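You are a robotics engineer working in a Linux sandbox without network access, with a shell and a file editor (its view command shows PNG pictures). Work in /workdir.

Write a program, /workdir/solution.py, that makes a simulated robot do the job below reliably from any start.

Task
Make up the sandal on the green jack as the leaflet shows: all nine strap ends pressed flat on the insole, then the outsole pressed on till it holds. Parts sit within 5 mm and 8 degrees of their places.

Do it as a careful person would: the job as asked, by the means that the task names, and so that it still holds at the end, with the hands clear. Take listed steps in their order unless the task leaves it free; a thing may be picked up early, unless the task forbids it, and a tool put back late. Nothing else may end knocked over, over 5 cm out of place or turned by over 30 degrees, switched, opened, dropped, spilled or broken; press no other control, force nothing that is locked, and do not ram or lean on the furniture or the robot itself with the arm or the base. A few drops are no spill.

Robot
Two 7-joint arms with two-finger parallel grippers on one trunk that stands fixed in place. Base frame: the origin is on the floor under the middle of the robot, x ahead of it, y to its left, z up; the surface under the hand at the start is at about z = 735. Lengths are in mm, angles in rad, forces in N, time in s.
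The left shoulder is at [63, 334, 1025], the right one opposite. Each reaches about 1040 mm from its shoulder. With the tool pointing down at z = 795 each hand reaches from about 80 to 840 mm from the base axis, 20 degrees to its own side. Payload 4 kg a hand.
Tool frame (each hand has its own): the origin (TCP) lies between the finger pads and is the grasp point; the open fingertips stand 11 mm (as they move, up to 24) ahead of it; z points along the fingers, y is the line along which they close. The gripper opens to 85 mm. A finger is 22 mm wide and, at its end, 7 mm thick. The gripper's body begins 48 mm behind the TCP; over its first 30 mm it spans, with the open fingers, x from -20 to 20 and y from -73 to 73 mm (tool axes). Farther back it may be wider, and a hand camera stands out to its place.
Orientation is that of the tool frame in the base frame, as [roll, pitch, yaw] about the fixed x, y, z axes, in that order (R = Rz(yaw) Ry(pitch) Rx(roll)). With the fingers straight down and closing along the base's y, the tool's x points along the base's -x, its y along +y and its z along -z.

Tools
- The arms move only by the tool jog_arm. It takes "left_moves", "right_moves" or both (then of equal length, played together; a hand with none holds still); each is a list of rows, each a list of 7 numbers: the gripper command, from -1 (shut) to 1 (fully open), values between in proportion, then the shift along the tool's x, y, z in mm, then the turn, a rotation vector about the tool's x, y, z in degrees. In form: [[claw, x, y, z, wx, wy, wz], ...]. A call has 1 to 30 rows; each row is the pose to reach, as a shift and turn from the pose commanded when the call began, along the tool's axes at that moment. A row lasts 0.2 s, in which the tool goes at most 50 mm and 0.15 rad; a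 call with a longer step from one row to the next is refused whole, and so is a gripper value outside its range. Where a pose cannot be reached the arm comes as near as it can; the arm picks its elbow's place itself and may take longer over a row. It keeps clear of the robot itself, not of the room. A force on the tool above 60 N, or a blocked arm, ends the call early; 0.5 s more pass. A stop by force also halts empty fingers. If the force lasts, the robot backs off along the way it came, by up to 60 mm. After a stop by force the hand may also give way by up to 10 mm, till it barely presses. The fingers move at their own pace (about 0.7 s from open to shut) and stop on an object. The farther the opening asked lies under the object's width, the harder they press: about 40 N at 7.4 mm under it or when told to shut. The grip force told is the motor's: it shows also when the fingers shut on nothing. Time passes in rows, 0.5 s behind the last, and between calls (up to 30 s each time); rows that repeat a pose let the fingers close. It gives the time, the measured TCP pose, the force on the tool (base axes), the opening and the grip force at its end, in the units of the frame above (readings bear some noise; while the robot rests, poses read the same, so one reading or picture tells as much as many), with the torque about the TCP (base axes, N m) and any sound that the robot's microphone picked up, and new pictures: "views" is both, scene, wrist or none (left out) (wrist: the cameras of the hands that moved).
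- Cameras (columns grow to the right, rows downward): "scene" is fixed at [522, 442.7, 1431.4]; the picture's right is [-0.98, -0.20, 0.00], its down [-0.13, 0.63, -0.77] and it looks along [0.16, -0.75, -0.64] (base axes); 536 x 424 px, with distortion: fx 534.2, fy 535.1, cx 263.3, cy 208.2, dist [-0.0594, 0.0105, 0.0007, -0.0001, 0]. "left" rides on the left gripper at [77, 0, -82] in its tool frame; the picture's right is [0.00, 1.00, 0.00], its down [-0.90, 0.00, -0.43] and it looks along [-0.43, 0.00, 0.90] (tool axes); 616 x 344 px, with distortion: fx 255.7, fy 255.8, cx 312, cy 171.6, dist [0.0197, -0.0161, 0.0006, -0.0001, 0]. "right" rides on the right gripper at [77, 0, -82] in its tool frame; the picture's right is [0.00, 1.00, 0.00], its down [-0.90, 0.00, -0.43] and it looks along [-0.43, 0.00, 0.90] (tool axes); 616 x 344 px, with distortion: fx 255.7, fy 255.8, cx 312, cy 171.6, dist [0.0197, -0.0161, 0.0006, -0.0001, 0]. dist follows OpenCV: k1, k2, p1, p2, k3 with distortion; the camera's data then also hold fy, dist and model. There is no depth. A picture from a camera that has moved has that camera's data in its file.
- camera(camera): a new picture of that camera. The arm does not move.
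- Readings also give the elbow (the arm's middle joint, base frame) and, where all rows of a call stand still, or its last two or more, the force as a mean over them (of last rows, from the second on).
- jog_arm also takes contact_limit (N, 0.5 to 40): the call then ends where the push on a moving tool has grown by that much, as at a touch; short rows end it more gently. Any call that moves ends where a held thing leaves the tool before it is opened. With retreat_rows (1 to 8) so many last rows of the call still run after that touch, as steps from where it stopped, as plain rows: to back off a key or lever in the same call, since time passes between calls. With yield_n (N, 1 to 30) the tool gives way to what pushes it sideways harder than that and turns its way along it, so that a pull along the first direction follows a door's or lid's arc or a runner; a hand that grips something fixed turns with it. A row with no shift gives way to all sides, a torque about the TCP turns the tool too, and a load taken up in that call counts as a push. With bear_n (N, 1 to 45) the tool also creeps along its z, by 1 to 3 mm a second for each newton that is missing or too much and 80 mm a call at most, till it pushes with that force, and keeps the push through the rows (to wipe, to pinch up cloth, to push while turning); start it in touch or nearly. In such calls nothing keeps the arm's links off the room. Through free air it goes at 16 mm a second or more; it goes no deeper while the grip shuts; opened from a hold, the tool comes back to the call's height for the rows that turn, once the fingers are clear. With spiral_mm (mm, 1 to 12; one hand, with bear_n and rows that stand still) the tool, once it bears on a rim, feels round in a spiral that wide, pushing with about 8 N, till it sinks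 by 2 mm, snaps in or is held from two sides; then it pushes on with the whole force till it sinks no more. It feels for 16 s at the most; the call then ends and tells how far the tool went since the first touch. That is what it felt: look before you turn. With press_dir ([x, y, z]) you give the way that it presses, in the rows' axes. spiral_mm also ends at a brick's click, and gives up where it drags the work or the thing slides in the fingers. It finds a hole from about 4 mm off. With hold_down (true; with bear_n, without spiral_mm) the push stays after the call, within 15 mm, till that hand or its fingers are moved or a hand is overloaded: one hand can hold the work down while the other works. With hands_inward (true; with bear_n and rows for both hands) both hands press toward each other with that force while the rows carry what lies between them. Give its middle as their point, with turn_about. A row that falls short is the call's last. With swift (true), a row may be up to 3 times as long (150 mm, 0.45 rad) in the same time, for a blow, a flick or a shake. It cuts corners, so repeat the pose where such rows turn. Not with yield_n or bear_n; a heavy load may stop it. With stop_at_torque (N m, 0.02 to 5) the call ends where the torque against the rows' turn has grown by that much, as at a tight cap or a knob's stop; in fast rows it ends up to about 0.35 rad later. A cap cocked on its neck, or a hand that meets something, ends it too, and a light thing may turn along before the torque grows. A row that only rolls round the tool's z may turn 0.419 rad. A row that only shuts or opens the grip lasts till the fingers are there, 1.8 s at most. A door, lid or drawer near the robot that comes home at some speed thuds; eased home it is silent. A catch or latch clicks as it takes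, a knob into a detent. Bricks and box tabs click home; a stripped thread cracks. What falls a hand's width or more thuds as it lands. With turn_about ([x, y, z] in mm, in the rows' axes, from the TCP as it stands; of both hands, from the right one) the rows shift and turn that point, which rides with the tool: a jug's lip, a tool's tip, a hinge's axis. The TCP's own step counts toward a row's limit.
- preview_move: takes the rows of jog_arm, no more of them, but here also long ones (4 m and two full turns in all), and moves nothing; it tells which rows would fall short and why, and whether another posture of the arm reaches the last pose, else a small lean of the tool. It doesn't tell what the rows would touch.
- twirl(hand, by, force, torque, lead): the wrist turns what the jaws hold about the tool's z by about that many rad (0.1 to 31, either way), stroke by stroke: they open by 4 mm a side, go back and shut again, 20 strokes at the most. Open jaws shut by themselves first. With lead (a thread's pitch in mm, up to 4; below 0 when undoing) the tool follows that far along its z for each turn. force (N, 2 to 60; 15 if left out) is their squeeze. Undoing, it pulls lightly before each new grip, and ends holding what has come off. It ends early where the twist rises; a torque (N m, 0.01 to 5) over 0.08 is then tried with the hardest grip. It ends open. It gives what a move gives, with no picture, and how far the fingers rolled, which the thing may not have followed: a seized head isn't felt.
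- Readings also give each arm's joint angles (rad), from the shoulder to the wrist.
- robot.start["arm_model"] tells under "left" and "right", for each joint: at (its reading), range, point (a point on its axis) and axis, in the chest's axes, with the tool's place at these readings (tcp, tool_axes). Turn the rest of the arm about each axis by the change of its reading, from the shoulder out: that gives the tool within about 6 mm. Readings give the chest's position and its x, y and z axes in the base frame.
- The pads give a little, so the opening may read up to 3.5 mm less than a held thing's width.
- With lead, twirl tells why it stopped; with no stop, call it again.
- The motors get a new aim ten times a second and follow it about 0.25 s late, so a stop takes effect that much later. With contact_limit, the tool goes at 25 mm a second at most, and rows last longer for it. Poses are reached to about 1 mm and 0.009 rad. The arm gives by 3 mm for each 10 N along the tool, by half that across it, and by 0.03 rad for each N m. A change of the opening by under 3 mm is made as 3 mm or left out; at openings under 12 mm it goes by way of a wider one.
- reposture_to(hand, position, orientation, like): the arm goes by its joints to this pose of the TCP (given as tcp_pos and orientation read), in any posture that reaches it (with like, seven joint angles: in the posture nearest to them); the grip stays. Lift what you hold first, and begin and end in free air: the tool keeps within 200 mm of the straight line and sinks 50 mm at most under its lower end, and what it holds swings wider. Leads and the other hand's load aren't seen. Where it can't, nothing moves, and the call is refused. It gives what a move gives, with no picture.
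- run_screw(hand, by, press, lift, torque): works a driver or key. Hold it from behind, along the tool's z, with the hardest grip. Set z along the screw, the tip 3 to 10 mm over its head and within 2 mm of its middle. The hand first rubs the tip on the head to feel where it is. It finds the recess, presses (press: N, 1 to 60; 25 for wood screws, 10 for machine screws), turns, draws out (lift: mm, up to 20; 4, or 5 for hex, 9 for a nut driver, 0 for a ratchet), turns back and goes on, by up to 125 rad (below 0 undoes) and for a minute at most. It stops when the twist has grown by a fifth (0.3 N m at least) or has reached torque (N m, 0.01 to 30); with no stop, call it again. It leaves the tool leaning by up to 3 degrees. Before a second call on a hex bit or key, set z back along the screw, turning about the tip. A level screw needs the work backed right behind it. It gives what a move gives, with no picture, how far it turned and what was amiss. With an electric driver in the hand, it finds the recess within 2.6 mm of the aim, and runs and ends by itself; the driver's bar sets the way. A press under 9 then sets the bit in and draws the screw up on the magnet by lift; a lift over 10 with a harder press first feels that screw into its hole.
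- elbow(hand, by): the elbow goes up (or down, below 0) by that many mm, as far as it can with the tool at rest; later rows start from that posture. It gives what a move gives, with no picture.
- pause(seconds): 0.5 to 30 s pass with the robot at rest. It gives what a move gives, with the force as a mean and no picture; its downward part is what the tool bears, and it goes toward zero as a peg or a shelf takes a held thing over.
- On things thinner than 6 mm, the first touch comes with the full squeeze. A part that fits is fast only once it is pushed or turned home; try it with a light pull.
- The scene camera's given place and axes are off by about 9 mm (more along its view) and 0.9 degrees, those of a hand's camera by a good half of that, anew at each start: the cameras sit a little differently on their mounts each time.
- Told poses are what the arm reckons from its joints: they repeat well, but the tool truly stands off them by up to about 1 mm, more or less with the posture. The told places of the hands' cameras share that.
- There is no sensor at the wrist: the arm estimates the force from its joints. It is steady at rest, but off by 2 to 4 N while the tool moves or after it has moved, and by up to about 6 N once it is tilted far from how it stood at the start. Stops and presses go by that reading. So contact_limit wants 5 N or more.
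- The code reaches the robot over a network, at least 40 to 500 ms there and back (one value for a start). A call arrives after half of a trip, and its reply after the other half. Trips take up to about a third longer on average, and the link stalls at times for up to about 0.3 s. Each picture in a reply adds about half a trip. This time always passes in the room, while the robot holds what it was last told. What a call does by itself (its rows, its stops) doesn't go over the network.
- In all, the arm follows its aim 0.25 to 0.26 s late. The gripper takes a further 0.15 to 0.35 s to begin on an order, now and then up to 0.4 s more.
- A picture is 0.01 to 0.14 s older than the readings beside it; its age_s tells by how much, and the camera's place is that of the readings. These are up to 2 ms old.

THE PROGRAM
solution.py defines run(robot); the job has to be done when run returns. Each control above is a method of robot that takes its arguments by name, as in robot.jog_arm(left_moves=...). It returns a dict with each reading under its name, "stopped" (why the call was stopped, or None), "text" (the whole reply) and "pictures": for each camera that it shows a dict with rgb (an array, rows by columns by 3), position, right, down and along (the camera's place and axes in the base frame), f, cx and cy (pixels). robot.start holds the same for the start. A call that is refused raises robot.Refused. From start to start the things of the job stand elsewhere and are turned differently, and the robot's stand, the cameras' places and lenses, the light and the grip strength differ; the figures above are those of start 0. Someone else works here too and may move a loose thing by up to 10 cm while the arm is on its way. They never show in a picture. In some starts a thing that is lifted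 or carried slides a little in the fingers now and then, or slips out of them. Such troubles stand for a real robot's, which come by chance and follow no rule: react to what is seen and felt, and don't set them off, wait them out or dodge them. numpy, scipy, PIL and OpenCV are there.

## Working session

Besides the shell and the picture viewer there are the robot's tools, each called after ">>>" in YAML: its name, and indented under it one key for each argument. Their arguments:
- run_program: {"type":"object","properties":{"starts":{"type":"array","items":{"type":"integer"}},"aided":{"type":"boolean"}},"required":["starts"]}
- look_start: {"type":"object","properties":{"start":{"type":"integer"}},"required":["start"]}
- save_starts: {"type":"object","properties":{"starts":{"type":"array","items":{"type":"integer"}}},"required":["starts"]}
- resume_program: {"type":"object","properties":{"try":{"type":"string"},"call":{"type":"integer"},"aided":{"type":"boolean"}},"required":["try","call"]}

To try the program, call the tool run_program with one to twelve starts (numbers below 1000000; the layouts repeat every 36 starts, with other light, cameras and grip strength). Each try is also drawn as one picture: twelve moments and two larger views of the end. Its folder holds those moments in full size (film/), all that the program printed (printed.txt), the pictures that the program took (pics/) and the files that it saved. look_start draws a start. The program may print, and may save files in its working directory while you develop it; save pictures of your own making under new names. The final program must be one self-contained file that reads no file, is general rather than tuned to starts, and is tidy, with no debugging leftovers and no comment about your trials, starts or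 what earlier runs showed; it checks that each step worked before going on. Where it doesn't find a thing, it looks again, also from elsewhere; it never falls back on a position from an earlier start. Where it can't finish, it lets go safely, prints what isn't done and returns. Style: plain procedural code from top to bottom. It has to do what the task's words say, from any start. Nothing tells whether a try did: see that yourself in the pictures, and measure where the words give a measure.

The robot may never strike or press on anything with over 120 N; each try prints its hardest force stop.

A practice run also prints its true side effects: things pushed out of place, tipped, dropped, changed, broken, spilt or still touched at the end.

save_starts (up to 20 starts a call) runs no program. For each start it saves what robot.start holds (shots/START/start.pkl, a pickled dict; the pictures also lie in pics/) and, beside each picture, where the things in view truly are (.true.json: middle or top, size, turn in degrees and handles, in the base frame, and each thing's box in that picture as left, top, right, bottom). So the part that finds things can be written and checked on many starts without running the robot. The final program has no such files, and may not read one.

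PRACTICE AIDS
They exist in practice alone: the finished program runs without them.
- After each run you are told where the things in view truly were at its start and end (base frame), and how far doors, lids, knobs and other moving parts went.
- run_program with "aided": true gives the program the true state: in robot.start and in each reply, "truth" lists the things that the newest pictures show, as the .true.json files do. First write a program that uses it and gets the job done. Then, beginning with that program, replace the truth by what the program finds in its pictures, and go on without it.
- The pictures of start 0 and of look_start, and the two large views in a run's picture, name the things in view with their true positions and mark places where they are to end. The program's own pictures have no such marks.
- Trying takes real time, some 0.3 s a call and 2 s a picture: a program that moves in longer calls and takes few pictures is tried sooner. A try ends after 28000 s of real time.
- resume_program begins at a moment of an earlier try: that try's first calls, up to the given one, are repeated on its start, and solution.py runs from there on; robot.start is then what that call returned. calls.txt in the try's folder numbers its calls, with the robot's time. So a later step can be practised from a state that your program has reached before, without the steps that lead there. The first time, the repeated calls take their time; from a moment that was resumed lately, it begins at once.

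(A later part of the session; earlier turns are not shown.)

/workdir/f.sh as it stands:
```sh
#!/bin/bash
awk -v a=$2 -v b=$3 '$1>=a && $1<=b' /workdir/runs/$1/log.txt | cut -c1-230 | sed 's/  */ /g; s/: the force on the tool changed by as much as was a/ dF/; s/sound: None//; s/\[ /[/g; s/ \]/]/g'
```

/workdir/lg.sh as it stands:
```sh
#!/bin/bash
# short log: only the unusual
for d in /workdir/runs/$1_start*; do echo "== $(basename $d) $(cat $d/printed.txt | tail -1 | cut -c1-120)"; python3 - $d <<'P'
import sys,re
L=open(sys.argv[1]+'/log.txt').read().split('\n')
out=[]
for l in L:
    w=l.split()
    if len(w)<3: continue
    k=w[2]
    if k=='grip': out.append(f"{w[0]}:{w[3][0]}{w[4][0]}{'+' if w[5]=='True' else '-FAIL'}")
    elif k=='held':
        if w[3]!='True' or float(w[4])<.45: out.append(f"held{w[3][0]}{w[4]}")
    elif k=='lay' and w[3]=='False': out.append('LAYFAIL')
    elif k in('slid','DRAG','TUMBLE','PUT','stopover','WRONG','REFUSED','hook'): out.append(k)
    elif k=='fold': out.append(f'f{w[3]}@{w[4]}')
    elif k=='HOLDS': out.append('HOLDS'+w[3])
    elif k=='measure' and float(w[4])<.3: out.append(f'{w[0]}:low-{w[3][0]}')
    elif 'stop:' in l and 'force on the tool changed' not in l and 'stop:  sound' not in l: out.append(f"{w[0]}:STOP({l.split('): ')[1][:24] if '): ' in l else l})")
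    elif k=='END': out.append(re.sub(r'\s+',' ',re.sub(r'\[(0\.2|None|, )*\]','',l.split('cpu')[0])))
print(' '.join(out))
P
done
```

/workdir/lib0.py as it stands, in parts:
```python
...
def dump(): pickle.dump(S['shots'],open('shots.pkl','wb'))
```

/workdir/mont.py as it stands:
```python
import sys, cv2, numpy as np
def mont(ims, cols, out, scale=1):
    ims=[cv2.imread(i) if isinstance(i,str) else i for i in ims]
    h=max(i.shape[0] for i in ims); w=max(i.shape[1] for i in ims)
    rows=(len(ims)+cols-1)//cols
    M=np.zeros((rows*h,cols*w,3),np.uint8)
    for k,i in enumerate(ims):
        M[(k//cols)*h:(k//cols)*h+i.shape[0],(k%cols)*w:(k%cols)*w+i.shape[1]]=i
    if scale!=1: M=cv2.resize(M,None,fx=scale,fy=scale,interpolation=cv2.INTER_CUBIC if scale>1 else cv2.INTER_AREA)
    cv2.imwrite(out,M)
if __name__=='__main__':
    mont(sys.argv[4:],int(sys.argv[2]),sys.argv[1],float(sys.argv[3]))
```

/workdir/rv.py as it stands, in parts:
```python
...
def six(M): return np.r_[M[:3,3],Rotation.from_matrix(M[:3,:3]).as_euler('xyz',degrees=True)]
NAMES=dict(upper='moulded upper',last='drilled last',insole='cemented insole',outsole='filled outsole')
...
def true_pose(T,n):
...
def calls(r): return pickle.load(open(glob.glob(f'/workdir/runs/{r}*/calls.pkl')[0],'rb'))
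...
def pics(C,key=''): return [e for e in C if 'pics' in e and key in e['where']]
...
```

>>> run_program:
  starts: [3048,3049,3050,3051,3052,3053,3054,3055]
  aided: true

```text
start 3048: the program ran to its end; ended at 519 s after 233 calls; force stops 0; side effects: none; picture: runs/052_start3048/film.png
truly, at the start (base frame, mm): moulded upper middle [559.0, -73.0, 771.0], turned -40.0 degrees; drilled last middle [574.0, -347.0, 786.0], turned -5.0 degrees; cemented insole middle [729.0, -299.0, 749.0], turned -64.0 degrees; filled outsole middle [764.0, -38.0, 742.0], turned -85.0 degrees; eighth strap end middle [552.0, -85.0, 827.0], turned to 125.0 degrees (shut 0.0, open 125.0); ninth strap end middle [582.0, -32.0, 807.0], turned to 125.0 degrees (shut 0.0, open 125.0); first strap end middle [607.0, -48.0, 786.0], turned to 125.0 degrees (shut 0.0, open 125.0); seventh strap end middle [578.0, -113.0, 805.0], turned to 125.0 degrees (shut 0.0, open 125.0); peg block middle [551.0, -346.0, 753.0], turned -5.0 degrees; second strap end middle [622.0, -61.0, 775.0], turned to 125.0 degrees (shut 0.0, open 125.0); sixth strap end middle [596.0, -123.0, 791.0], turned to 124.9 degrees (shut 0.0, open 125.0); toe rest middle [576.0, -16.0, 753.0], turned 3.0 degrees; third strap end middle [637.0, -78.0, 763.0], turned to 125.0 degrees (shut 0.0, open 125.0); fifth strap end middle [616.0, -123.0, 776.0], turned to 125.1 degrees (shut 0.0, open 125.0); left footbed middle [581.0, -466.0, 750.0], turned 3.0 degrees; fourth strap end middle [638.0, -109.0, 761.0], turned to 124.5 degrees (shut 0.0, open 125.0)
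truly, at the end (base frame, mm): moulded upper middle [570.0, -269.0, 792.0], turned -9.0 degrees; drilled last middle [574.0, -347.0, 786.0], turned -5.0 degrees; cemented insole middle [729.0, -299.0, 749.0], turned -64.0 degrees; filled outsole middle [764.0, -38.0, 742.0], turned -85.0 degrees; left footbed middle [581.0, -466.0, 750.0], turned 3.0 degrees; rib rest middle [580.0, -466.0, 741.0], turned 3.0 degrees; left tread sole middle [585.0, -566.0, 742.0], turned 3.0 degrees; peg block middle [551.0, -346.0, 753.0], turned -5.0 degrees; polishing cloth middle [535.0, 271.0, 755.0], its own corners [[508.0, 388.0, 738.0], [533.0, 289.0, 736.0], [631.0, 169.0, 736.0], [487.0, 309.0, 748.0]], 20% lying open; eighth strap end middle [546.0, -246.0, 745.0], turned to 122.5 degrees (shut 0.0, open 125.0)
truly, parts that move: eighth strap end turns from 0 (shut) to 125 (open) degrees: 125 at the start, 122.5 to 125 on the way, 122.5 at the end; ninth strap end turns from 0 (shut) to 125 (open) degrees: 125 at the start, 125 to 125 on the way, 125 at the end; first strap end turns from 0 (shut) to 125 (open) degrees: 125 at the start, 125 to 129.7 on the way, 129.7 at the end; seventh strap end turns from 0 (shut) to 125 (open) degrees: 125 at the start, 125 to 125 on the way, 125 at the end; second strap end turns from 0 (shut) to 125 (open) degrees: 125 at the start, 125 to 125.6 on the way, 125.6 at the end; sixth strap end turns from 0 (shut) to 125 (open) degrees: 124.9 at the start, 123.3 to 124.9 on the way, 123.3 at the end; third strap end turns from 0 (shut) to 125 (open) degrees: 125 at the start, 125 to 126.4 on the way, 126.4 at the end; fifth strap end turns from 0 (shut) to 125 (open) degrees: 125.1 at the start, 125.1 to 125.1 on the way, 125.1 at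 the end
Stopped: the upper was not found. Not done: upper on the jack, last on the pin, insole on the last, strap ends flat, outsole pressed on.

start 3049: the program ran to its end; ended at 698 s after 381 calls; force stops 0; side effects: none; picture: runs/052_start3049/film.png
truly, at the start (base frame, mm): moulded upper middle [547.0, 72.0, 769.0], turned -173.0 degrees; drilled last middle [550.0, -285.0, 786.0], turned 14.0 degrees; cemented insole middle [733.0, -308.0, 749.0], turned -91.0 degrees; filled outsole middle [738.0, -12.0, 742.0], turned 81.0 degrees; seventh strap end middle [525.0, 104.0, 810.0], turned to 125.0 degrees (shut 0.0, open 125.0); sixth strap end middle [502.0, 97.0, 810.0], turned to 125.0 degrees (shut 0.0, open 125.0); eighth strap end middle [569.0, 106.0, 811.0], turned to 125.0 degrees (shut 0.0, open 125.0); fifth strap end middle [482.0, 81.0, 810.0], turned to 125.0 degrees (shut 0.0, open 125.0); fourth strap end middle [471.0, 53.0, 810.0], turned to 125.0 degrees (shut 0.0, open 125.0); first strap end middle [541.0, 33.0, 810.0], turned to 125.0 degrees (shut 0.0, open 125.0); ninth strap end middle [577.0, 42.0, 811.0], turned to 125.0 degrees (shut 0.0, open 125.0); second strap end middle [518.0, 30.0, 810.0], turned to 125.0 degrees (shut 0.0, open 125.0); third strap end middle [493.0, 31.0, 810.0], turned to 125.0 degrees (shut 0.0, open 125.0); polishing cloth middle [566.0, 276.0, 755.0], its own corners [[548.0, 395.0, 738.0], [565.0, 294.0, 736.0], [655.0, 167.0, 736.0], [521.0, 317.0, 748.0]], 20% lying open; peg block middle [528.0, -291.0, 753.0], turned 14.0 degrees; toe rest middle [587.0, -13.0, 753.0], turned -1.0 degrees
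truly, at the end (base frame, mm): moulded upper middle [601.0, -165.0, 820.0], turned -1.0 degrees; drilled last middle [600.0, -163.0, 816.0], turned -2.0 degrees; cemented insole middle [619.0, -186.0, 863.0], turned -14.0 degrees; filled outsole middle [738.0, -12.0, 742.0], turned 81.0 degrees; left footbed middle [559.0, -463.0, 750.0], turned -1.0 degrees; rib rest middle [558.0, -463.0, 741.0], turned -1.0 degrees; left tread sole middle [556.0, -563.0, 742.0], turned -1.0 degrees; peg block middle [527.0, -294.0, 753.0], turned 15.0 degrees; polishing cloth middle [566.0, 276.0, 755.0], its own corners [[548.0, 395.0, 738.0], [565.0, 294.0, 736.0], [655.0, 167.0, 736.0], [521.0, 317.0, 748.0]], 20% lying open; eighth strap end middle [575.0, -197.0, 860.0], turned to 140.0 degrees (shut 0.0, open 125.0); left toe strap middle [688.0, -461.0, 759.0], turned -1.0 degrees
truly, parts that move: seventh strap end turns from 0 (shut) to 125 (open) degrees: 125 at the start, 125 to 127.8 on the way, 127.8 at the end; sixth strap end turns from 0 (shut) to 125 (open) degrees: 125 at the start, 125 to 128.4 on the way, 128.4 at the end; eighth strap end turns from 0 (shut) to 125 (open) degrees: 125 at the start, 124.9 to 140 on the way, 140 at the end; fifth strap end turns from 0 (shut) to 125 (open) degrees: 125 at the start, 125 to 127 on the way, 127 at the end; fourth strap end turns from 0 (shut) to 125 (open) degrees: 125 at the start, 125 to 125 on the way, 125 at the end; first strap end turns from 0 (shut) to 125 (open) degrees: 125 at the start, 125 to 125 on the way, 125 at the end; ninth strap end turns from 0 (shut) to 125 (open) degrees: 125 at the start, 125 to 125 on the way, 125 at the end; second strap end turns from 0 (shut) to 125 (open) degrees: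 125 at the start, 125 to 125 on the way, 125 at the end
Stopped: the insole was not found. Not done: insole on the last, strap ends flat, outsole pressed on.

start 3050: the program ran to its end; ended at 487 s after 230 calls; force stops 0; side effects: none; picture: runs/052_start3050/film.png
truly, at the start (base frame, mm): moulded upper middle [539.0, 18.0, 764.0], turned 10.0 degrees; drilled last middle [536.0, -192.0, 786.0], turned 10.0 degrees; cemented insole middle [780.0, -173.0, 749.0], turned -77.0 degrees; filled outsole middle [734.0, 72.0, 742.0], turned -69.0 degrees; ninth strap end middle [523.0, -7.0, 816.0], turned to 125.0 degrees (shut 0.0, open 125.0); first strap end middle [558.0, 3.0, 815.0], turned to 125.0 degrees (shut 0.0, open 125.0); second strap end middle [581.0, 7.0, 812.0], turned to 125.0 degrees (shut 0.0, open 125.0); third strap end middle [605.0, 9.0, 805.0], turned to 125.0 degrees (shut 0.0, open 125.0); toe rest middle [542.0, 77.0, 753.0], turned -6.0 degrees; eighth strap end middle [521.0, -37.0, 759.0], turned to 125.0 degrees (shut 0.0, open 125.0); seventh strap end middle [563.0, -31.0, 751.0], turned to 118.7 degrees (shut 0.0, open 125.0); fifth strap end middle [608.0, -14.0, 760.0], turned to 125.0 degrees (shut 0.0, open 125.0); peg block middle [513.0, -197.0, 753.0], turned 10.0 degrees; sixth strap end middle [587.0, -24.0, 751.0], turned to 120.5 degrees (shut 0.0, open 125.0); polishing cloth middle [500.0, 363.0, 755.0], its own corners [[456.0, 475.0, 738.0], [495.0, 380.0, 736.0], [609.0, 275.0, 736.0], [447.0, 393.0, 748.0]], 20% lying open
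truly, at the end (base frame, mm): moulded upper middle [471.0, 87.0, 775.0], turned 161.0 degrees; drilled last middle [536.0, -192.0, 786.0], turned 10.0 degrees; cemented insole middle [780.0, -173.0, 749.0], turned -77.0 degrees; filled outsole middle [734.0, 72.0, 742.0], turned -69.0 degrees; polishing cloth middle [500.0, 363.0, 755.0], its own corners [[456.0, 475.0, 738.0], [495.0, 380.0, 736.0], [609.0, 275.0, 736.0], [447.0, 393.0, 748.0]], 20% lying open; left tread sole middle [666.0, -460.0, 742.0], turned 11.0 degrees; left footbed middle [647.0, -361.0, 750.0], turned 11.0 degrees; rib rest middle [646.0, -361.0, 741.0], turned 11.0 degrees
truly, parts that move: ninth strap end turns from 0 (shut) to 125 (open) degrees: 125 at the start, 125 to 125 on the way, 125 at the end; first strap end turns from 0 (shut) to 125 (open) degrees: 125 at the start, 124.9 to 125 on the way, 124.9 at the end; second strap end turns from 0 (shut) to 125 (open) degrees: 125 at the start, 124.7 to 125 on the way, 124.7 at the end; third strap end turns from 0 (shut) to 125 (open) degrees: 125 at the start, 121.5 to 125 on the way, 121.5 at the end; eighth strap end turns from 0 (shut) to 125 (open) degrees: 125 at the start, 125 to 125 on the way, 125 at the end; seventh strap end turns from 0 (shut) to 125 (open) degrees: 118.7 at the start, 118.3 to 118.7 on the way, 118.4 at the end; fifth strap end turns from 0 (shut) to 125 (open) degrees: 125 at the start, 125 to 125 on the way, 125 at the end; sixth strap end turns from 0 (shut) to 125 (open) degrees: 120.5 at the start, 107.8 to 120.5 on the way, 107.8 at the end
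Stopped: the upper was not found. Not done: upper on the jack, last on the pin, insole on the last, strap ends flat, outsole pressed on.

start 3051: the program ran to its end; ended at 326 s after 143 calls; force stops 0; side effects: none; picture: runs/052_start3051/film.png
truly, at the start (base frame, mm): moulded upper middle [498.0, 31.0, 769.0], turned -35.0 degrees; drilled last middle [624.0, -292.0, 786.0], turned 6.0 degrees; cemented insole middle [790.0, -325.0, 749.0], turned -112.0 degrees; filled outsole middle [781.0, -20.0, 742.0], turned -94.0 degrees; first strap end middle [529.0, 57.0, 810.0], turned to 125.0 degrees (shut 0.0, open 125.0); second strap end middle [547.0, 43.0, 810.0], turned to 125.0 degrees (shut 0.0, open 125.0); ninth strap end middle [496.0, 74.0, 811.0], turned to 125.0 degrees (shut 0.0, open 125.0); third strap end middle [565.0, 25.0, 810.0], turned to 125.0 degrees (shut 0.0, open 125.0); fourth strap end middle [567.0, -5.0, 810.0], turned to 125.0 degrees (shut 0.0, open 125.0); fifth strap end middle [540.0, -19.0, 810.0], turned to 125.0 degrees (shut 0.0, open 125.0); seventh strap end middle [492.0, -7.0, 810.0], turned to 125.0 degrees (shut 0.0, open 125.0); eighth strap end middle [459.0, 21.0, 811.0], turned to 125.0 degrees (shut 0.0, open 125.0); sixth strap end middle [515.0, -18.0, 810.0], turned to 125.0 degrees (shut 0.0, open 125.0); toe rest middle [526.0, -31.0, 753.0], turned -16.0 degrees; peg block middle [601.0, -295.0, 753.0], turned 6.0 degrees; polishing cloth middle [628.0, 278.0, 755.0], its own corners [[613.0, 397.0, 738.0], [627.0, 295.0, 736.0], [713.0, 166.0, 736.0], [584.0, 321.0, 748.0]], 20% lying open
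truly, at the end (base frame, mm): moulded upper middle [656.0, -165.0, 820.0], turned 1.0 degrees; drilled last middle [651.0, -162.0, 823.0], turned 2.0 degrees; cemented insole middle [790.0, -325.0, 749.0], turned -112.0 degrees; filled outsole middle [781.0, -20.0, 742.0], turned -94.0 degrees; left footbed middle [594.0, -460.0, 750.0], turned -3.0 degrees; rib rest middle [594.0, -460.0, 741.0], turned -3.0 degrees; small punch middle [482.0, 819.0, 765.0], turned -93.0 degrees; small punch middle [526.0, 816.0, 765.0], turned -93.0 degrees; peg block middle [601.0, -295.0, 753.0], turned 6.0 degrees
truly, parts that move: first strap end turns from 0 (shut) to 125 (open) degrees: 125 at the start, 110.8 to 125 on the way, 110.9 at the end; second strap end turns from 0 (shut) to 125 (open) degrees: 125 at the start, 125 to 125 on the way, 125 at the end; ninth strap end turns from 0 (shut) to 125 (open) degrees: 125 at the start, 125 to 125 on the way, 125 at the end; third strap end turns from 0 (shut) to 125 (open) degrees: 125 at the start, 125 to 125.2 on the way, 125.2 at the end; fourth strap end turns from 0 (shut) to 125 (open) degrees: 125 at the start, 125 to 127.1 on the way, 127.1 at the end; fifth strap end turns from 0 (shut) to 125 (open) degrees: 125 at the start, 125 to 125.1 on the way, 125.1 at the end; seventh strap end turns from 0 (shut) to 125 (open) degrees: 125 at the start, 125 to 125 on the way, 125 at the end; eighth strap end turns from 0 (shut) to 125 (open) degrees: 125 at the start, 125 to 125 on the way, 125 at the end
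Stopped: the last lies where no hand can take it. Not done: last on the pin, insole on the last, strap ends flat, outsole pressed on.

start 3052: the program ran to its end; ended at 501 s after 233 calls; force stops 0; side effects: jack end8 is still touched; jack end9 is still touched; picture: runs/052_start3052/film.png
truly, at the start (base frame, mm): moulded upper middle [417.0, -72.0, 765.0], turned 130.0 degrees; drilled last middle [580.0, -285.0, 786.0], turned 4.0 degrees; cemented insole middle [751.0, -228.0, 749.0], turned -103.0 degrees; filled outsole middle [718.0, 0.0, 742.0], turned 105.0 degrees; seventh strap end middle [386.0, -73.0, 812.0], turned to 125.0 degrees (shut 0.0, open 125.0); sixth strap end middle [369.0, -55.0, 806.0], turned to 125.0 degrees (shut 0.0, open 125.0); fifth strap end middle [352.0, -43.0, 792.0], turned to 125.0 degrees (shut 0.0, open 125.0); eighth strap end middle [412.0, -108.0, 810.0], turned to 125.0 degrees (shut 0.0, open 125.0); left footbed middle [614.0, -440.0, 750.0], turned 4.0 degrees; fourth strap end middle [336.0, -39.0, 767.0], turned to 125.0 degrees (shut 0.0, open 125.0); rib rest middle [613.0, -440.0, 741.0], turned 4.0 degrees; peg block middle [557.0, -288.0, 753.0], turned 4.0 degrees; toe rest middle [510.0, -31.0, 753.0], turned 4.0 degrees; left tread sole middle [621.0, -540.0, 742.0], turned 4.0 degrees; third strap end middle [342.0, -60.0, 745.0], turned to 125.0 degrees (shut 0.0, open 125.0); second strap end middle [357.0, -81.0, 743.0], turned to 124.5 degrees (shut 0.0, open 125.0)
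truly, at the end (base frame, mm): moulded upper middle [202.0, -334.0, 718.0], turned 79.0 degrees; drilled last middle [580.0, -285.0, 786.0], turned 4.0 degrees; cemented insole middle [751.0, -228.0, 749.0], turned -103.0 degrees; filled outsole middle [718.0, 0.0, 742.0], turned 105.0 degrees; eighth strap end middle [154.0, -352.0, 746.0], turned to 126.0 degrees (shut 0.0, open 125.0); seventh strap end middle [163.0, -309.0, 750.0], turned to 124.9 degrees (shut 0.0, open 125.0); sixth strap end middle [168.0, -285.0, 746.0], turned to 125.0 degrees (shut 0.0, open 125.0); left footbed middle [614.0, -440.0, 750.0], turned 4.0 degrees; rib rest middle [613.0, -440.0, 741.0], turned 4.0 degrees; polishing cloth middle [550.0, 296.0, 755.0], its own corners [[520.0, 413.0, 738.0], [547.0, 313.0, 736.0], [648.0, 196.0, 736.0], [501.0, 333.0, 748.0]], 20% lying open; left tread sole middle [621.0, -540.0, 742.0], turned 4.0 degrees; fifth strap end middle [173.0, -265.0, 733.0], turned to 126.6 degrees (shut 0.0, open 125.0); peg block middle [557.0, -288.0, 753.0], turned 4.0 degrees; fourth strap end middle [177.0, -251.0, 706.0], turned to 125.0 degrees (shut 0.0, open 125.0)
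truly, parts that move: seventh strap end turns from 0 (shut) to 125 (open) degrees: 125 at the start, 124.9 to 125 on the way, 124.9 at the end; sixth strap end turns from 0 (shut) to 125 (open) degrees: 125 at the start, 125 to 125 on the way, 125 at the end; fifth strap end turns from 0 (shut) to 125 (open) degrees: 125 at the start, 125 to 126.7 on the way, 126.6 at the end; eighth strap end turns from 0 (shut) to 125 (open) degrees: 125 at the start, 125 to 126 on the way, 126 at the end; fourth strap end turns from 0 (shut) to 125 (open) degrees: 125 at the start, 125 to 125 on the way, 125 at the end; third strap end turns from 0 (shut) to 125 (open) degrees: 125 at the start, 122.4 to 125 on the way, 122.5 at the end; second strap end turns from 0 (shut) to 125 (open) degrees: 124.5 at the start, 121.7 to 124.5 on the way, 121.7 at the end; ninth strap end turns from 0 (shut) to 125 (open) degrees: 125 at the start, 125 to 150 on the way, 150 at the end
Stopped: the upper was not found. Not done: upper on the jack, last on the pin, insole on the last, strap ends flat, outsole pressed on.

start 3053: the program ran to its end; ended at 1208 s after 591 calls; force stops 0; side effects: none; picture: runs/052_start3053/film.png
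truly, at the start (base frame, mm): moulded upper middle [405.0, 97.0, 769.0], turned -65.0 degrees; drilled last middle [638.0, -256.0, 786.0], turned -30.0 degrees; cemented insole middle [794.0, -232.0, 749.0], turned -83.0 degrees; filled outsole middle [747.0, 3.0, 742.0], turned -73.0 degrees; second strap end middle [454.0, 84.0, 810.0], turned to 125.0 degrees (shut 0.0, open 125.0); third strap end middle [461.0, 59.0, 810.0], turned to 125.0 degrees (shut 0.0, open 125.0); first strap end middle [444.0, 105.0, 810.0], turned to 125.0 degrees (shut 0.0, open 125.0); fourth strap end middle [447.0, 32.0, 810.0], turned to 125.0 degrees (shut 0.0, open 125.0); ninth strap end middle [424.0, 135.0, 811.0], turned to 125.0 degrees (shut 0.0, open 125.0); fifth strap end middle [417.0, 33.0, 810.0], turned to 125.0 degrees (shut 0.0, open 125.0); toe rest middle [478.0, 51.0, 753.0], turned 8.0 degrees; left footbed middle [609.0, -394.0, 750.0], turned 5.0 degrees; rib rest middle [608.0, -394.0, 741.0], turned 5.0 degrees; peg block middle [617.0, -245.0, 753.0], turned -30.0 degrees; left tread sole middle [618.0, -494.0, 742.0], turned 5.0 degrees; left toe strap middle [737.0, -377.0, 759.0], turned 5.0 degrees
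truly, at the end (base frame, mm): moulded upper middle [618.0, -94.0, 819.0], turned 5.0 degrees; filled outsole middle [618.0, -91.0, 860.0], turned 5.0 degrees; polishing cloth middle [532.0, 341.0, 755.0], its own corners [[500.0, 457.0, 738.0], [529.0, 358.0, 736.0], [633.0, 242.0, 736.0], [483.0, 376.0, 748.0]], 20% lying open; left tread sole middle [618.0, -494.0, 742.0], turned 5.0 degrees; left footbed middle [609.0, -394.0, 750.0], turned 5.0 degrees; rib rest middle [608.0, -394.0, 741.0], turned 5.0 degrees; wax stick middle [648.0, 553.0, 764.0], turned -85.0 degrees; cream jar middle [642.0, 623.0, 755.0], turned 95.0 degrees; small punch middle [308.0, 854.0, 765.0], turned -85.0 degrees; small punch middle [352.0, 858.0, 765.0], turned -85.0 degrees; peg block middle [579.0, -280.0, 753.0], turned -74.0 degrees; medium punch middle [396.0, 862.0, 765.0], turned -85.0 degrees
truly, parts that move: second strap end turns from 0 (shut) to 125 (open) degrees: 125 at the start, -0.4 to 126.6 on the way, 0.2 at the end; third strap end turns from 0 (shut) to 125 (open) degrees: 125 at the start, -0.4 to 130.4 on the way, 0.2 at the end; first strap end turns from 0 (shut) to 125 (open) degrees: 125 at the start, -0.5 to 125 on the way, 0.2 at the end; fourth strap end turns from 0 (shut) to 125 (open) degrees: 125 at the start, -0.4 to 131.8 on the way, 0.2 at the end; ninth strap end turns from 0 (shut) to 125 (open) degrees: 125 at the start, -0.7 to 134.2 on the way, 0.2 at the end; fifth strap end turns from 0 (shut) to 125 (open) degrees: 125 at the start, -0.5 to 127.7 on the way, 0.2 at the end; sixth strap end turns from 0 (shut) to 125 (open) degrees: 125 at the start, -0.7 to 125 on the way, 0.2 at the end; seventh strap end turns from 0 (shut) to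 125 (open) degrees: 125 at the start, -0.5 to 125 on the way, 0.2 at the end
The sandal is made up.

start 3054: the program ran to its end; ended at 535 s after 231 calls; force stops 0; side effects: none; picture: runs/052_start3054/film.png
truly, at the start (base frame, mm): moulded upper middle [586.0, -50.0, 769.0], turned 35.0 degrees; drilled last middle [565.0, -236.0, 786.0], turned 3.0 degrees; cemented insole middle [805.0, -219.0, 749.0], turned -45.0 degrees; filled outsole middle [741.0, 56.0, 742.0], turned -86.0 degrees; ninth strap end middle [545.0, -37.0, 811.0], turned to 125.0 degrees (shut 0.0, open 125.0); first strap end middle [572.0, -13.0, 810.0], turned to 125.0 degrees (shut 0.0, open 125.0); second strap end middle [591.0, 0.0, 810.0], turned to 125.0 degrees (shut 0.0, open 125.0); third strap end middle [614.0, 11.0, 810.0], turned to 125.0 degrees (shut 0.0, open 125.0); fourth strap end middle [644.0, 2.0, 810.0], turned to 125.0 degrees (shut 0.0, open 125.0); eighth strap end middle [582.0, -90.0, 811.0], turned to 125.0 degrees (shut 0.0, open 125.0); fifth strap end middle [647.0, -28.0, 810.0], turned to 125.0 degrees (shut 0.0, open 125.0); seventh strap end middle [620.0, -69.0, 810.0], turned to 125.0 degrees (shut 0.0, open 125.0); sixth strap end middle [638.0, -51.0, 810.0], turned to 125.0 degrees (shut 0.0, open 125.0); polishing cloth middle [524.0, 301.0, 755.0], its own corners [[474.0, 410.0, 738.0], [518.0, 317.0, 736.0], [638.0, 219.0, 736.0], [469.0, 328.0, 748.0]], 20% lying open; peg block middle [542.0, -238.0, 753.0], turned 3.0 degrees; toe rest middle [620.0, 27.0, 753.0], turned 14.0 degrees
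truly, at the end (base frame, mm): moulded upper middle [735.0, 163.0, 772.0], turned -100.0 degrees; drilled last middle [565.0, -236.0, 786.0], turned 3.0 degrees; cemented insole middle [805.0, -219.0, 749.0], turned -45.0 degrees; filled outsole middle [741.0, 56.0, 742.0], turned -86.0 degrees; wax stick middle [605.0, 529.0, 764.0], turned -76.0 degrees; small punch middle [265.0, 783.0, 765.0], turned -76.0 degrees; cream jar middle [588.0, 596.0, 755.0], turned 104.0 degrees; small punch middle [222.0, 773.0, 765.0], turned -76.0 degrees; medium punch middle [308.0, 794.0, 765.0], turned -76.0 degrees; polishing cloth middle [524.0, 301.0, 755.0], its own corners [[474.0, 410.0, 738.0], [518.0, 317.0, 736.0], [638.0, 219.0, 736.0], [469.0, 328.0, 748.0]], 20% lying open; shoe brush middle [564.0, 693.0, 752.0], turned -76.0 degrees; punch rack middle [239.0, 797.0, 746.0], turned -76.0 degrees; peg block middle [542.0, -238.0, 753.0], turned 3.0 degrees
truly, parts that move: ninth strap end turns from 0 (shut) to 125 (open) degrees: 125 at the start, 125 to 125 on the way, 125 at the end; first strap end turns from 0 (shut) to 125 (open) degrees: 125 at the start, 125 to 125 on the way, 125 at the end; second strap end turns from 0 (shut) to 125 (open) degrees: 125 at the start, 125 to 125 on the way, 125 at the end; third strap end turns from 0 (shut) to 125 (open) degrees: 125 at the start, 125 to 125 on the way, 125 at the end; fourth strap end turns from 0 (shut) to 125 (open) degrees: 125 at the start, 117.1 to 125 on the way, 117.1 at the end; eighth strap end turns from 0 (shut) to 125 (open) degrees: 125 at the start, 125 to 125 on the way, 125 at the end; fifth strap end turns from 0 (shut) to 125 (open) degrees: 125 at the start, 125 to 125 on the way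, 125 at the end; seventh strap end turns from 0 (shut) to 125 (open) degrees: 125 at the start, 125 to 125 on the way, 125 at the end
Stopped: the upper was not found. Not done: upper on the jack, last on the pin, insole on the last, strap ends flat, outsole pressed on.

start 3055: the program ran to its end; ended at 506 s after 233 calls; force stops 0; side effects: none; picture: runs/052_start3055/film.png
truly, at the start (base frame, mm): moulded upper middle [471.0, -41.0, 781.0], turned 20.0 degrees; drilled last middle [619.0, -328.0, 786.0], turned -27.0 degrees; cemented insole middle [747.0, -349.0, 749.0], turned -91.0 degrees; filled outsole middle [788.0, -130.0, 742.0], turned 104.0 degrees; third strap end middle [514.0, 11.0, 822.0], turned to 125.0 degrees (shut 0.0, open 125.0); fourth strap end middle [540.0, -6.0, 822.0], turned to 125.0 degrees (shut 0.0, open 125.0); second strap end middle [489.0, 6.0, 822.0], turned to 125.0 degrees (shut 0.0, open 125.0); fifth strap end middle [536.0, -36.0, 822.0], turned to 125.0 degrees (shut 0.0, open 125.0); first strap end middle [468.0, -2.0, 822.0], turned to 125.0 degrees (shut 0.0, open 125.0); sixth strap end middle [521.0, -56.0, 822.0], turned to 125.0 degrees (shut 0.0, open 125.0); seventh strap end middle [499.0, -68.0, 822.0], turned to 125.0 degrees (shut 0.0, open 125.0); ninth strap end middle [435.0, -19.0, 823.0], turned to 125.0 degrees (shut 0.0, open 125.0); eighth strap end middle [457.0, -79.0, 823.0], turned to 125.0 degrees (shut 0.0, open 125.0); left footbed middle [578.0, -504.0, 750.0], turned -4.0 degrees; peg block middle [598.0, -318.0, 753.0], turned -27.0 degrees; rib rest middle [578.0, -504.0, 741.0], turned -4.0 degrees
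truly, at the end (base frame, mm): moulded upper middle [519.0, -5.0, 773.0], turned 95.0 degrees; drilled last middle [619.0, -328.0, 786.0], turned -27.0 degrees; cemented insole middle [747.0, -349.0, 749.0], turned -91.0 degrees; filled outsole middle [788.0, -130.0, 742.0], turned 104.0 degrees; left footbed middle [578.0, -504.0, 750.0], turned -4.0 degrees; rib rest middle [578.0, -504.0, 741.0], turned -4.0 degrees; left tread sole middle [572.0, -604.0, 742.0], turned -4.0 degrees; peg block middle [598.0, -318.0, 753.0], turned -27.0 degrees
truly, parts that move: third strap end turns from 0 (shut) to 125 (open) degrees: 125 at the start, 125 to 125 on the way, 125 at the end; fourth strap end turns from 0 (shut) to 125 (open) degrees: 125 at the start, 125 to 125 on the way, 125 at the end; second strap end turns from 0 (shut) to 125 (open) degrees: 125 at the start, 122.1 to 125 on the way, 122.1 at the end; fifth strap end turns from 0 (shut) to 125 (open) degrees: 125 at the start, 125 to 125 on the way, 125 at the end; first strap end turns from 0 (shut) to 125 (open) degrees: 125 at the start, 125 to 125 on the way, 125 at the end; sixth strap end turns from 0 (shut) to 125 (open) degrees: 125 at the start, 125 to 125 on the way, 125 at the end; seventh strap end turns from 0 (shut) to 125 (open) degrees: 125 at the start, 125 to 125 on the way, 125 at the end; ninth strap end turns from 0 (shut) to 125 (open) degrees: 125 at the start, 125 to 125.1 on the way, 125.1 at the end
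Stopped: the upper was not found. Not done: upper on the jack, last on the pin, insole on the last, strap ends flat, outsole pressed on.
```

```bash
cd /workdir && ./lg.sh 052
```

```text
== 052_start3048 Stopped: the upper was not found. Not done: upper on the jack, last on the pin, insole on the last, strap ends flat, out
60:ur+ TUMBLE PUT 78:low-u 78:low-u 110:low-u 142:low-u 142:low-u 174:low-u 174:low-u 207:low-u 207:low-u 233 518s END [129.7, None, 126.4, None, None, None, None, 122.5, 125.0] 
== 052_start3049 Stopped: the insole was not found. Not done: insole on the last, strap ends flat, outsole pressed on.
59:ur+ TUMBLE PUT 77:low-u 82:ur+ 115:lr+ TUMBLE PUT 133:low-l stopover 146:lr+ 173:lr+ 207:ir+ TUMBLE PUT 225:low-i 225:low-i 257:low-i 257:low-i 289:low-i 289:low-i 322:low-i 322:low-i 355:low-i 355:low-i 381 698s END u[ 6. -1.5 85.7 0.4] l[ 4.9 0.4 81.7 -0.6] i[ 24.5 -22.1 128.7 -12.6] [None, None, None, None, None, None, None, 140.0, None] 
== 052_start3050 Stopped: the upper was not found. Not done: upper on the jack, last on the pin, insole on the last, strap ends flat, out
58:ur+ TUMBLE PUT 76:low-u 76:low-u 108:low-u 108:low-u 140:low-u 140:low-u 172:low-u 203:low-u 203:low-u 230 487s END 
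== 052_start3051 Stopped: the last lies where no hand can take it. Not done: last on the pin, insole on the last, strap ends flat, outsol
60:ur+ TUMBLE PUT 78:low-u 89:ur+ 124:lr+ TUMBLE PUT 142:low-l stopover 143 326s END u[15.1 -2.1 85.7 4.4] l[ 9.9 0.6 88.7 5.4] 
== 052_start3052 Stopped: the upper was not found. Not done: upper on the jack, last on the pin, insole on the last, strap ends flat, out
60:ur+ heldT0.36 TUMBLE PUT 78:low-u 78:low-u 111:low-u 111:low-u 143:low-u 143:low-u 175:low-u 175:low-u 207:low-u 207:low-u 233 501s END [124.6, None, None, 125.0, 126.6, 125.0, 124.9, 126.0, 150.0] 
== 052_start3053 The sandal is made up.
60:ur+ TUMBLE PUT 78:low-u stopover 92:ul+ heldT0.31 heldT0.29 heldT0.28 stopover 121:ul+ heldT0.38 heldT0.32 heldT0.31 144:low-u 158:ur+ 192:lr+ TUMBLE PUT 210:low-l stopover 221:lr+ heldT0.36 250:lr+ 284:ir+ TUMBLE PUT 303:low-i 309:ir+ 336:ir+ slid 351:ir+ slid 369:ir+ slid 384:ir+ slid 473:ir+ slid 505:ol+ TUMBLE PUT 524:low-o 535:ol+ 582:ol+ HOLDSTrue 591 1208s END u[ 7. -1.6 84.7 -0.2] l[ 6.2 0.5 81.7 -0.2] i[ 7.2 1.4 115.7 -0.2] o[ 7.2 1.4 125.7 -0.2] 
== 052_start3054 Stopped: the upper was not found. Not done: upper on the jack, last on the pin, insole on the last, strap ends flat, out
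58:ur+ TUMBLE PUT 76:low-u 76:low-u 107:low-u 107:low-u 139:low-u 139:low-u 171:low-u 171:low-u 204:low-u 204:low-u 231 535s END 
== 052_start3055 Stopped: the upper was not found. Not done: upper on the jack, last on the pin, insole on the last, strap ends flat, out
60:ur+ TUMBLE PUT 78:low-u 78:low-u 111:low-u 111:low-u 175:low-u 175:low-u 207:low-u 233 506s END 
```

```bash
cd /workdir; cat rv.py t_drop.py; for s in 3048 3050 3054 3055; do echo == $s; ./f.sh 052_start$s 64 112 | cut -c1-200; done
```

```text
import glob,pickle,time,sys,os
for f in sorted(glob.glob('/workdir/p/[a-h]_*.py')): exec(compile(open(f).read(),f,'exec'))
from mont import mont
np.set_printoptions(precision=1,suppress=True,linewidth=190)
def six(M): return np.r_[M[:3,3],Rotation.from_matrix(M[:3,:3]).as_euler('xyz',degrees=True)]
NAMES=dict(upper='moulded upper',last='drilled last',insole='cemented insole',outsole='filled outsole')
ORD='first second third fourth fifth sixth seventh eighth ninth'.split()
def shapes(): world['shapes']=dict(jack=jack_shape(),upper=upper_shape(),last=last_shape(),insole=insole_shape(),outsole=outsole_shape())
def true_pose(T,n):
    if NAMES[n] not in T: return None
    t=T[NAMES[n]]; M=frame(t['centre'],(0,0,t['yaw']))
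    if n=='upper':
        A=[(0,0,0)];B=[t['centre']]
        for o,s in zip(ORD,STRAPS):
            if o+' strap end' in T: A.append((s[0],s[1],34.5)); B.append(T[o+' strap end']['pivot'])
        if len(A)>3:
            A,B=np.array(A),np.array(B); M[:3,:3]=Rotation.align_vectors(B-B.mean(0),A-A.mean(0))[0].as_matrix(); M[:3,3]=B.mean(0)-M[:3,:3]@A.mean(0)
    return M
def calls(r): return pickle.load(open(glob.glob(f'/workdir/runs/{r}*/calls.pkl')[0],'rb'))
def rgb(e): return cv2.imdecode(list(e['pics'].values())[0]['rgb'],1)
def view_of(e):
    world.update(e['world']); world['reading']=e['reading']; h,p=list(e['pics'].items())[0]
    return make_view(h,dict(p,rgb=rgb(e)),e['reading'][h+'_finger_gap'])
def pics(C,key=''): return [e for e in C if 'pics' in e and key in e['where']]
def bright(im): return np.clip(255*(im/(np.percentile(im,99.5)+1))**.8,0,255).astype(np.uint8)
def plain(E,cols=3,scale=.7,out='v/a.png'):
    ims=[]
    for e in E:
        im=bright(rgb(e)[:,:,::-1]).copy(); cv2.putText(im,f"{e['n']} {e['where'][-28:]}",(5,22),0,.7,(0,0,255),2); ims.append(im)
    mont(ims,cols,out,scale)
def draw(view,things,C,half,out=450,lab='',others=(),dots=True):
    uv,l=project(view,np.array(C,float)); r=half*256/l[2]; s=out/(2*r); M=np.array([[s,0,out/2-s*uv[0]],[0,s,out/2-s*uv[1]]])
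    im=cv2.warpAffine(view['tone'][:,:,::-1].copy(),M,(out,out),flags=cv2.INTER_CUBIC); im=(np.maximum(im,0)/12)**2-4; im=bright(np.maximum(im,0))
    if dots: fr=cv2.warpAffine(open_pixels(view),M,(out,out)); im[fr==0,0]=120
    for sh,P in things if dots else ():
        for u in edge_pixels(view,carry(P,edges_seen(sh,P,eye_of(view)[:3,3],others)))[1]*s+M[:,2]:
            if abs(u).max()<3000: cv2.circle(im,(int(u[0]*16),int(u[1]*16)),13,(255,0,255),-1,cv2.LINE_AA,4)
    cv2.putText(im,str(lab),(5,22),0,.7,(0,0,255),2); return im
def rd(e,h):
    r=e['reply']; return r.get(h+'_tcp_pos'),r.get(h+'_force'),r.get(h+'_finger_gap'),r.get(h+'_grasp_force'),(r['stopped'] or '')[:70]
shapes(); world['gains']=dict.fromkeys(HANDS,np.ones(3))
from rv import *
import sys
jobs=[(f'047_start{s}',n,k) for s in (3027,3029,3031,3033,3034) for n,k in (('insole',-9),('outsole',-6),('upper',-3))]+[(f'048_start{s}','insole',-3) for s in (3027,3029,3031,3026)]
for r,n,k in jobs[int(sys.argv[1])::2]:
    C=calls(r); P=pics(C,'close_views')[k:][:3]; S=[view_of(e) for e in pics(C,'survey')[-12:]]
    V=[view_of(e) for e in P]; T=true_pose(P[-1]['truth'],n); t=P[-1]['truth'][NAMES[n]]
    for m in ORDER:
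        if m!=n and m!='last': world['poses'].pop(m,None)
    def f(x): return '%.2f d %.1f tilt %3.0f yaw %4.0f'%(x[0],norm(x[1][:3,3]-T[:3,3]),np.degrees(np.arccos(x[1][2,2])),six(x[1])[5])
    t0=time.time(); g=search(n,S,*AREA,3,lies_of(n)); t1=time.time()
    l=measure(n,search(n,V,T[:2,3]+(30,-20),(130,130),2,lies_of(n))[1],V)
    print(r,n[:4],'tilt',t['tilt'],'yaw',t['yaw'],'| global',f(g),'| local',f(l),six(l[1])[3:5],'%.0f %.0fs'%(t1-t0,time.time()-t1),flush=True)
== 3048
64 159s held True 0.58 gap 14.0 rel [-33.1 94.9 210.4 -22.3 30.7 -43.6] err [-0.3 1.1 -0.2 -0.1 0.1 -0.1] tilt 37
64 159s TUMBLE upper u 0.84 [595.2 -150.6 902.5 3. 18.8 -2.5]
72 176s PUT BACK
78 187s measure upper 0.12 rel [-12.1 -1.9 35.1 -22.6 31.6 -43.4] err [-2. -104.4 -4.5 174.7 -36.4 22.] tilt 165
78 187s search upper 0.25 [518. -263.3 785.7 -179.8 0.9 179.5] err [-52.3 0.7 8.7 -14.3 -5.2 172.3] tilt 165
78 187s measure upper 0.28 rel [-82.4 -94.3 52.6 -178.3 1.4 176.2] err [-52.3 0.9 7.6 -12.9 -5.5 173.1] tilt 165
103 231s search upper 0.26 [564.3 -265.6 800.4 179.7 14.8 0.5] err [-6.9 -0. -8.6 14.4 -9.8 -12.6] tilt 165
110 256s measure upper 0.31 rel [-81.7 -93.1 53. -171.3 0.5 169.4] err [-52. -0.2 6.8 -6.2 -3. 179.5] tilt 165
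110 256s search upper 0.28 [518.5 -255.4 786.4 -179.7 -0.1 168.1] err [-53.1 -6.8 6. -14.7 -1.4 -176.8] tilt 165
110 256s measure upper 0.29 rel [-80.8 -87.9 53.4 -178.7 0.6 166.2] err [-52.1 -5.3 5. -13.7 -2.3 -177.5] tilt 165
== 3050
70 164s PUT BACK
76 174s measure upper 0.08 rel [-63.8 93.4 25.4 61.7 7.8 -1.5] err [-83.3 38.1 35.4 -18.8 30.7 167.8] tilt 78
76 174s search upper 0.26 [469.6 96.5 765.3 -65.9 6.2 171.2] err [5.9 6.3 -10.1 10.5 -10.5 -1.5] tilt 78
76 174s measure upper 0.27 rel [-118. 182.6 30.7 -65.2 6.9 159.6] err [5.3 6.6 -10.3 11.3 -9.2 -1.2] tilt 78
101 214s search upper 0.25 [518.5 70.9 777.7 88.9 -14.5 -23.1] err [-50. 5.4 -1.3 10.1 -5.1 -176.6] tilt 78
108 239s measure upper 0.25 rel [-117.5 183.4 31.4 -65.3 6.5 158.8] err [5.1 5.7 -11.1 11.3 -8.5 -1.7] tilt 78
108 239s search upper 0.25 [473.9 92.9 786. -91. 14.5 160.4] err [-2.9 -12.3 -4. -13.1 1.7 4.1] tilt 78
108 239s measure upper 0.28 rel [-115.4 179.8 49.5 -92. 13.2 150.6] err [-1.5 -10.6 -5.3 -14.2 0.8 3.] tilt 78
== 3054
70 186s PUT BACK
76 198s measure upper 0.09 rel [-33.8 39.5 32.7 0.6 -1.9 21.8] err [256.7 28.4 -77.2 -61.2 -45. 172.3] tilt 69
76 198s search upper 0.20 [717.5 35.6 803.4 147.7 -14. 96.8] err [132. -4. 7.8 81.3 6.7 -150.5] tilt 69
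76 198s measure upper 0.20 rel [82.8 134.1 69.3 147.7 -13.9 82.5] err [132. -4.2 8. 81.1 6.3 -150.8] tilt 69
101 244s search upper 0.25 [734.8 154.9 766.9 -67.3 2.8 -96.4] err [8. 1.2 -5.1 -67.3 2.8 3.6] tilt 69
107 263s measure upper 0.26 rel [129.3 246.4 33. -68.5 5. -111.9] err [6.7 6. -1.2 0.8 3.4 15.7] tilt 69
107 263s search upper 0.24 [734.7 155.6 767.3 -67.4 5.3 -99.] err [6.2 6. -1.1 2. 4.5 15.6] tilt 69
107 263s measure upper 0.26 rel [129.3 246.8 32.9 -68.5 5.8 -112.3] err [6.4 6. -1.4 0.9 4.1 16.3] tilt 69
== 3055
64 157s held True 0.60 gap 14.1 rel [-166.2 154.9 215. -1.1 -0. 23.2] err [-0.3 -0.3 -0.3 -1.1 -0. -0.3] tilt 0
64 157s TUMBLE upper u 0.14 [494.5 -65.4 909.4 -11.7 8. 15.4]
72 173s PUT BACK
78 185s measure upper 0.11 rel [-145.5 134.4 46.9 -1.3 0.6 23.7] err [-56.2 17.7 28.6 41.3 60.7 -58.1] tilt 69
78 185s search upper 0.28 [505.4 -7.5 788.9 -91. 14.9 87.9] err [-5. -8.5 19. -21.7 6.5 -1.3] tilt 69
78 185s measure upper 0.28 rel [-134.9 191.3 54.7 -91.3 14.9 91.8] err [-4.9 -8.6 19.1 -22.1 6.4 -1.3] tilt 69
103 226s search upper 0.20 [859.1 -409. 779.4 -93.9 -15.4 89.] err [-418.9 -27.2 -319.6 -24.9 -5.6 -29.2] tilt 69
111 256s measure upper 0.24 rel [-134.9 191.9 52.6 -89.6 13.9 92.7] err [-3.9 -6.9 18.3 -20.7 5.2 -2.] tilt 69
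111 256s search upper 0.27 [519.7 -11.4 769. -67.4 5.1 92.2] err [-5.1 5.2 -1.7 0.8 -1. -8.9] tilt 69
111 256s measure upper 0.29 rel [-120.2 188.6 37.3 -68.6 6.3 96.5] err [-5.5 2.7 -0.9 -0.5 -1. -7.6] tilt 69
```

```bash
cd /workdir && export OMP_NUM_THREADS=1 OPENBLAS_NUM_THREADS=1 && cat > mkset.py <<'E'
from rv import *
import re
out=[]
for d in sorted(glob.glob('runs/04[7-9]_*')+glob.glob('runs/05*_*')):
    if not os.path.exists(d+'/log.txt'): continue
    L=open(d+'/log.txt').read().split('\n'); C=None
    for i,l in enumerate(L):
        if 'PUT BACK' not in l: continue
        C=C or calls(os.path.basename(d))
        seq=[]
        for m in L[i+1:]:
            w=m.split()
            if len(w)>3 and w[2]=='measure': seq.append((int(w[0]),w[3]))
            if len(w)>2 and w[2] in('grip','PLACED','DRAG'): break
        if not seq: continue
        name=seq[0][1]; ns=sorted({n for n,_ in seq}); P=pics(C,'close_views'); S=[e for e in pics(C,'survey') if ns[0]<e['n']<ns[-1]][:12]
        sets=[[e for e in P if e['n']<=n][-3:] for n in ns]
        T=None;t=None
        for e in [e for s in sets for e in s]+S:
            if NAMES[name] in e['truth']:
                k=sum('strap end' in x for x in e['truth'])
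                if T is None or k>kk: T=true_pose(e['truth'],name); t=e['truth'][NAMES[name]]; kk=k
        if T is None: print(d,name,'no truth'); continue
        g=[s[0]['world']['poses'][name] for s in sets]
        print(len(out),os.path.basename(d),ns[0],name,six(T),'tilt',t['tilt'],'n',len(sets),'guess off',[int(norm(x[:2,3]-T[:2,3])) for x in g])
        out.append(dict(run=os.path.basename(d),name=name,T=T,t=t,sets=sets[:3],survey=S,guess=g))
pickle.dump(out,open('drops.pkl','wb'))
E
python mkset.py
```

```text
0 047_start3027 77 outsole [785. -11. 742.   0.   0.  94.] tilt 0 n 1 guess off [1]
1 047_start3027 101 upper [444.2 -80.1 769.4   0.   -0.  -15.2] tilt 0 n 1 guess off [1]
2 047_start3029 77 outsole [ 770. -103.  742.    0.    0.  -86.] tilt 0 n 1 guess off [1]
3 047_start3029 103 upper [533.   35.7 765.  -68.2   3.2  11.4] tilt 69 n 1 guess off [0]
4 047_start3031 79 outsole [753. -89. 742.   0.   0. -81.] tilt 0 n 1 guess off [0]
5 047_start3031 118 upper [586.3  19.2 769.4  -0.1  -0.  -18.1] tilt 0 n 1 guess off [1]
6 047_start3033 78 outsole [ 745. -133.  742.    0.    0.  -73.] tilt 0 n 1 guess off [0]
7 047_start3033 102 upper [ 516.3 -135.2  766.    55.    20.2 -121.6] tilt 58 n 1 guess off [1]
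8 047_start3034 76 outsole [696.  -8. 742.   0.   0. 101.] tilt 0 n 1 guess off [1]
9 047_start3034 101 upper [ 437.5  -58.6  768.7   26.    31.2 -135.5] tilt 40 n 1 guess off [1]
10 049_start3024 77 upper [ 634.9 -134.9  792.6   32.2  -11.1  -18. ] tilt 34 n 5 guess off [159, 76, 76, 76, 76]
11 049_start3026 76 upper [375.1 172.  769.3   6.4  36.5 -66.8] tilt 37 n 2 guess off [382, 5]
12 049_start3026 201 insole [ 699.  -20.  862.    0.    0. -161.] tilt 139 n 5 guess off [140, 513, 403, 514, 514]
13 049_start3027 78 upper [ 312.5 -291.5  762.9   66.5    7.9 -103.4] tilt 67 n 4 guess off [257, 257, 789, 20]
14 049_start3027 317 insole [ 675. -180.  748.    0.    0.   43.] tilt 13 n 2 guess off [102, 0]
15 049_start3027 477 outsole [700.  18. 742.   0.   0. -68.] tilt 0 n 2 guess off [44, 0]
16 049_start3028 79 outsole [625. -51. 791.   0.   0. 126.] tilt 169 n 4 guess off [19, 372, 377, 377]
17 049_start3028 177 upper [ 257.  290.   28.    0.    0. -133.] tilt 67 n 5 guess off [417, 417, 417, 417, 417]
18 049_start3029 81 upper [245. 665.  28.   0.   0. -14.] tilt 67 n 5 guess off [974, 974, 974, 974, 1228]
19 049_start3031 77 upper [611.7  20.9 765.2 -68.8   3.  -20.9] tilt 69 n 2 guess off [82, 1]
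20 049_start3031 206 insole [ 667. -278.  795.    0.    0.  -80.] tilt 89 n 5 guess off [138, 138, 138, 138, 138]
21 050_start3024 316 outsole [ 868. -126.  742.    0.    0.   87.] tilt 180 n 2 guess off [78, 3]
22 051_start3041 175 insole [ 490. -238.  737.    0.    0. -120.] tilt 0 n 1 guess off [26]
23 051_start3046 139 insole [ 714. -276.  745.    0.    0.  -91.] tilt 16 n 2 guess off [65, 1]
24 051_start3046 383 outsole [ 608. -169.  861.    0.    0.    2.] tilt 0 n 1 guess off [1]
25 052_start3048 78 upper [ 570.4 -268.9  791.9  165.1    2.2   -9.2] tilt 165 n 5 guess off [102, 52, 52, 52, 52]
26 052_start3049 77 upper [ 572.7   76.8  763.1   66.7    8.  -154.2] tilt 67 n 1 guess off [26]
27 052_start3049 133 last [ 459. -173.  758.    0.    0.   43.] tilt 77 n 2 guess off [127, 0]
28 052_start3049 225 insole [ 619. -186.  863.    0.    0.  -14.] tilt 17 n 5 guess off [63, 63, 63, 63, 63]
29 052_start3050 76 upper [470.9  87.  774.4 -77.7  10.1 161.2] tilt 78 n 5 guess off [96, 9, 7, 7, 51]
30 052_start3051 78 upper [ 419.1    8.7  765.9  -66.7    2.9 -129.1] tilt 67 n 2 guess off [81, 0]
31 052_start3051 142 last [ 651. -162.  823.    0.    0.    2.] tilt 12 n 1 guess off [7]
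32 052_start3052 78 upper [ 201.6 -333.8  717.9  -93.8   -0.7   79.4] tilt 94 n 5 guess off [340, 340, 340, 340, 340]
33 052_start3053 78 upper [482.6 176.7 784.9 179.7   1.4 -30.8] tilt 179 n 2 guess off [108, 1]
34 052_start3053 210 last [ 672. -262.  759.    0.    0.   22.] tilt 75 n 2 guess off [52, 0]
35 052_start3053 303 insole [ 766. -248.  746.    0.    0.  -81.] tilt 17 n 1 guess off [11]
36 052_start3053 524 outsole [731.  90. 742.   0.   0. -62.] tilt 0 n 2 guess off [90, 0]
37 052_start3054 76 upper [ 734.9  162.9  772.   -68.7  -10.9 -100.4] tilt 69 n 5 guess off [269, 8, 8, 8, 8]
38 052_start3055 78 upper [519.5  -5.1 773.1 -67.7  13.8  94.6] tilt 69 n 5 guess off [64, 14, 6, 6, 6]
```

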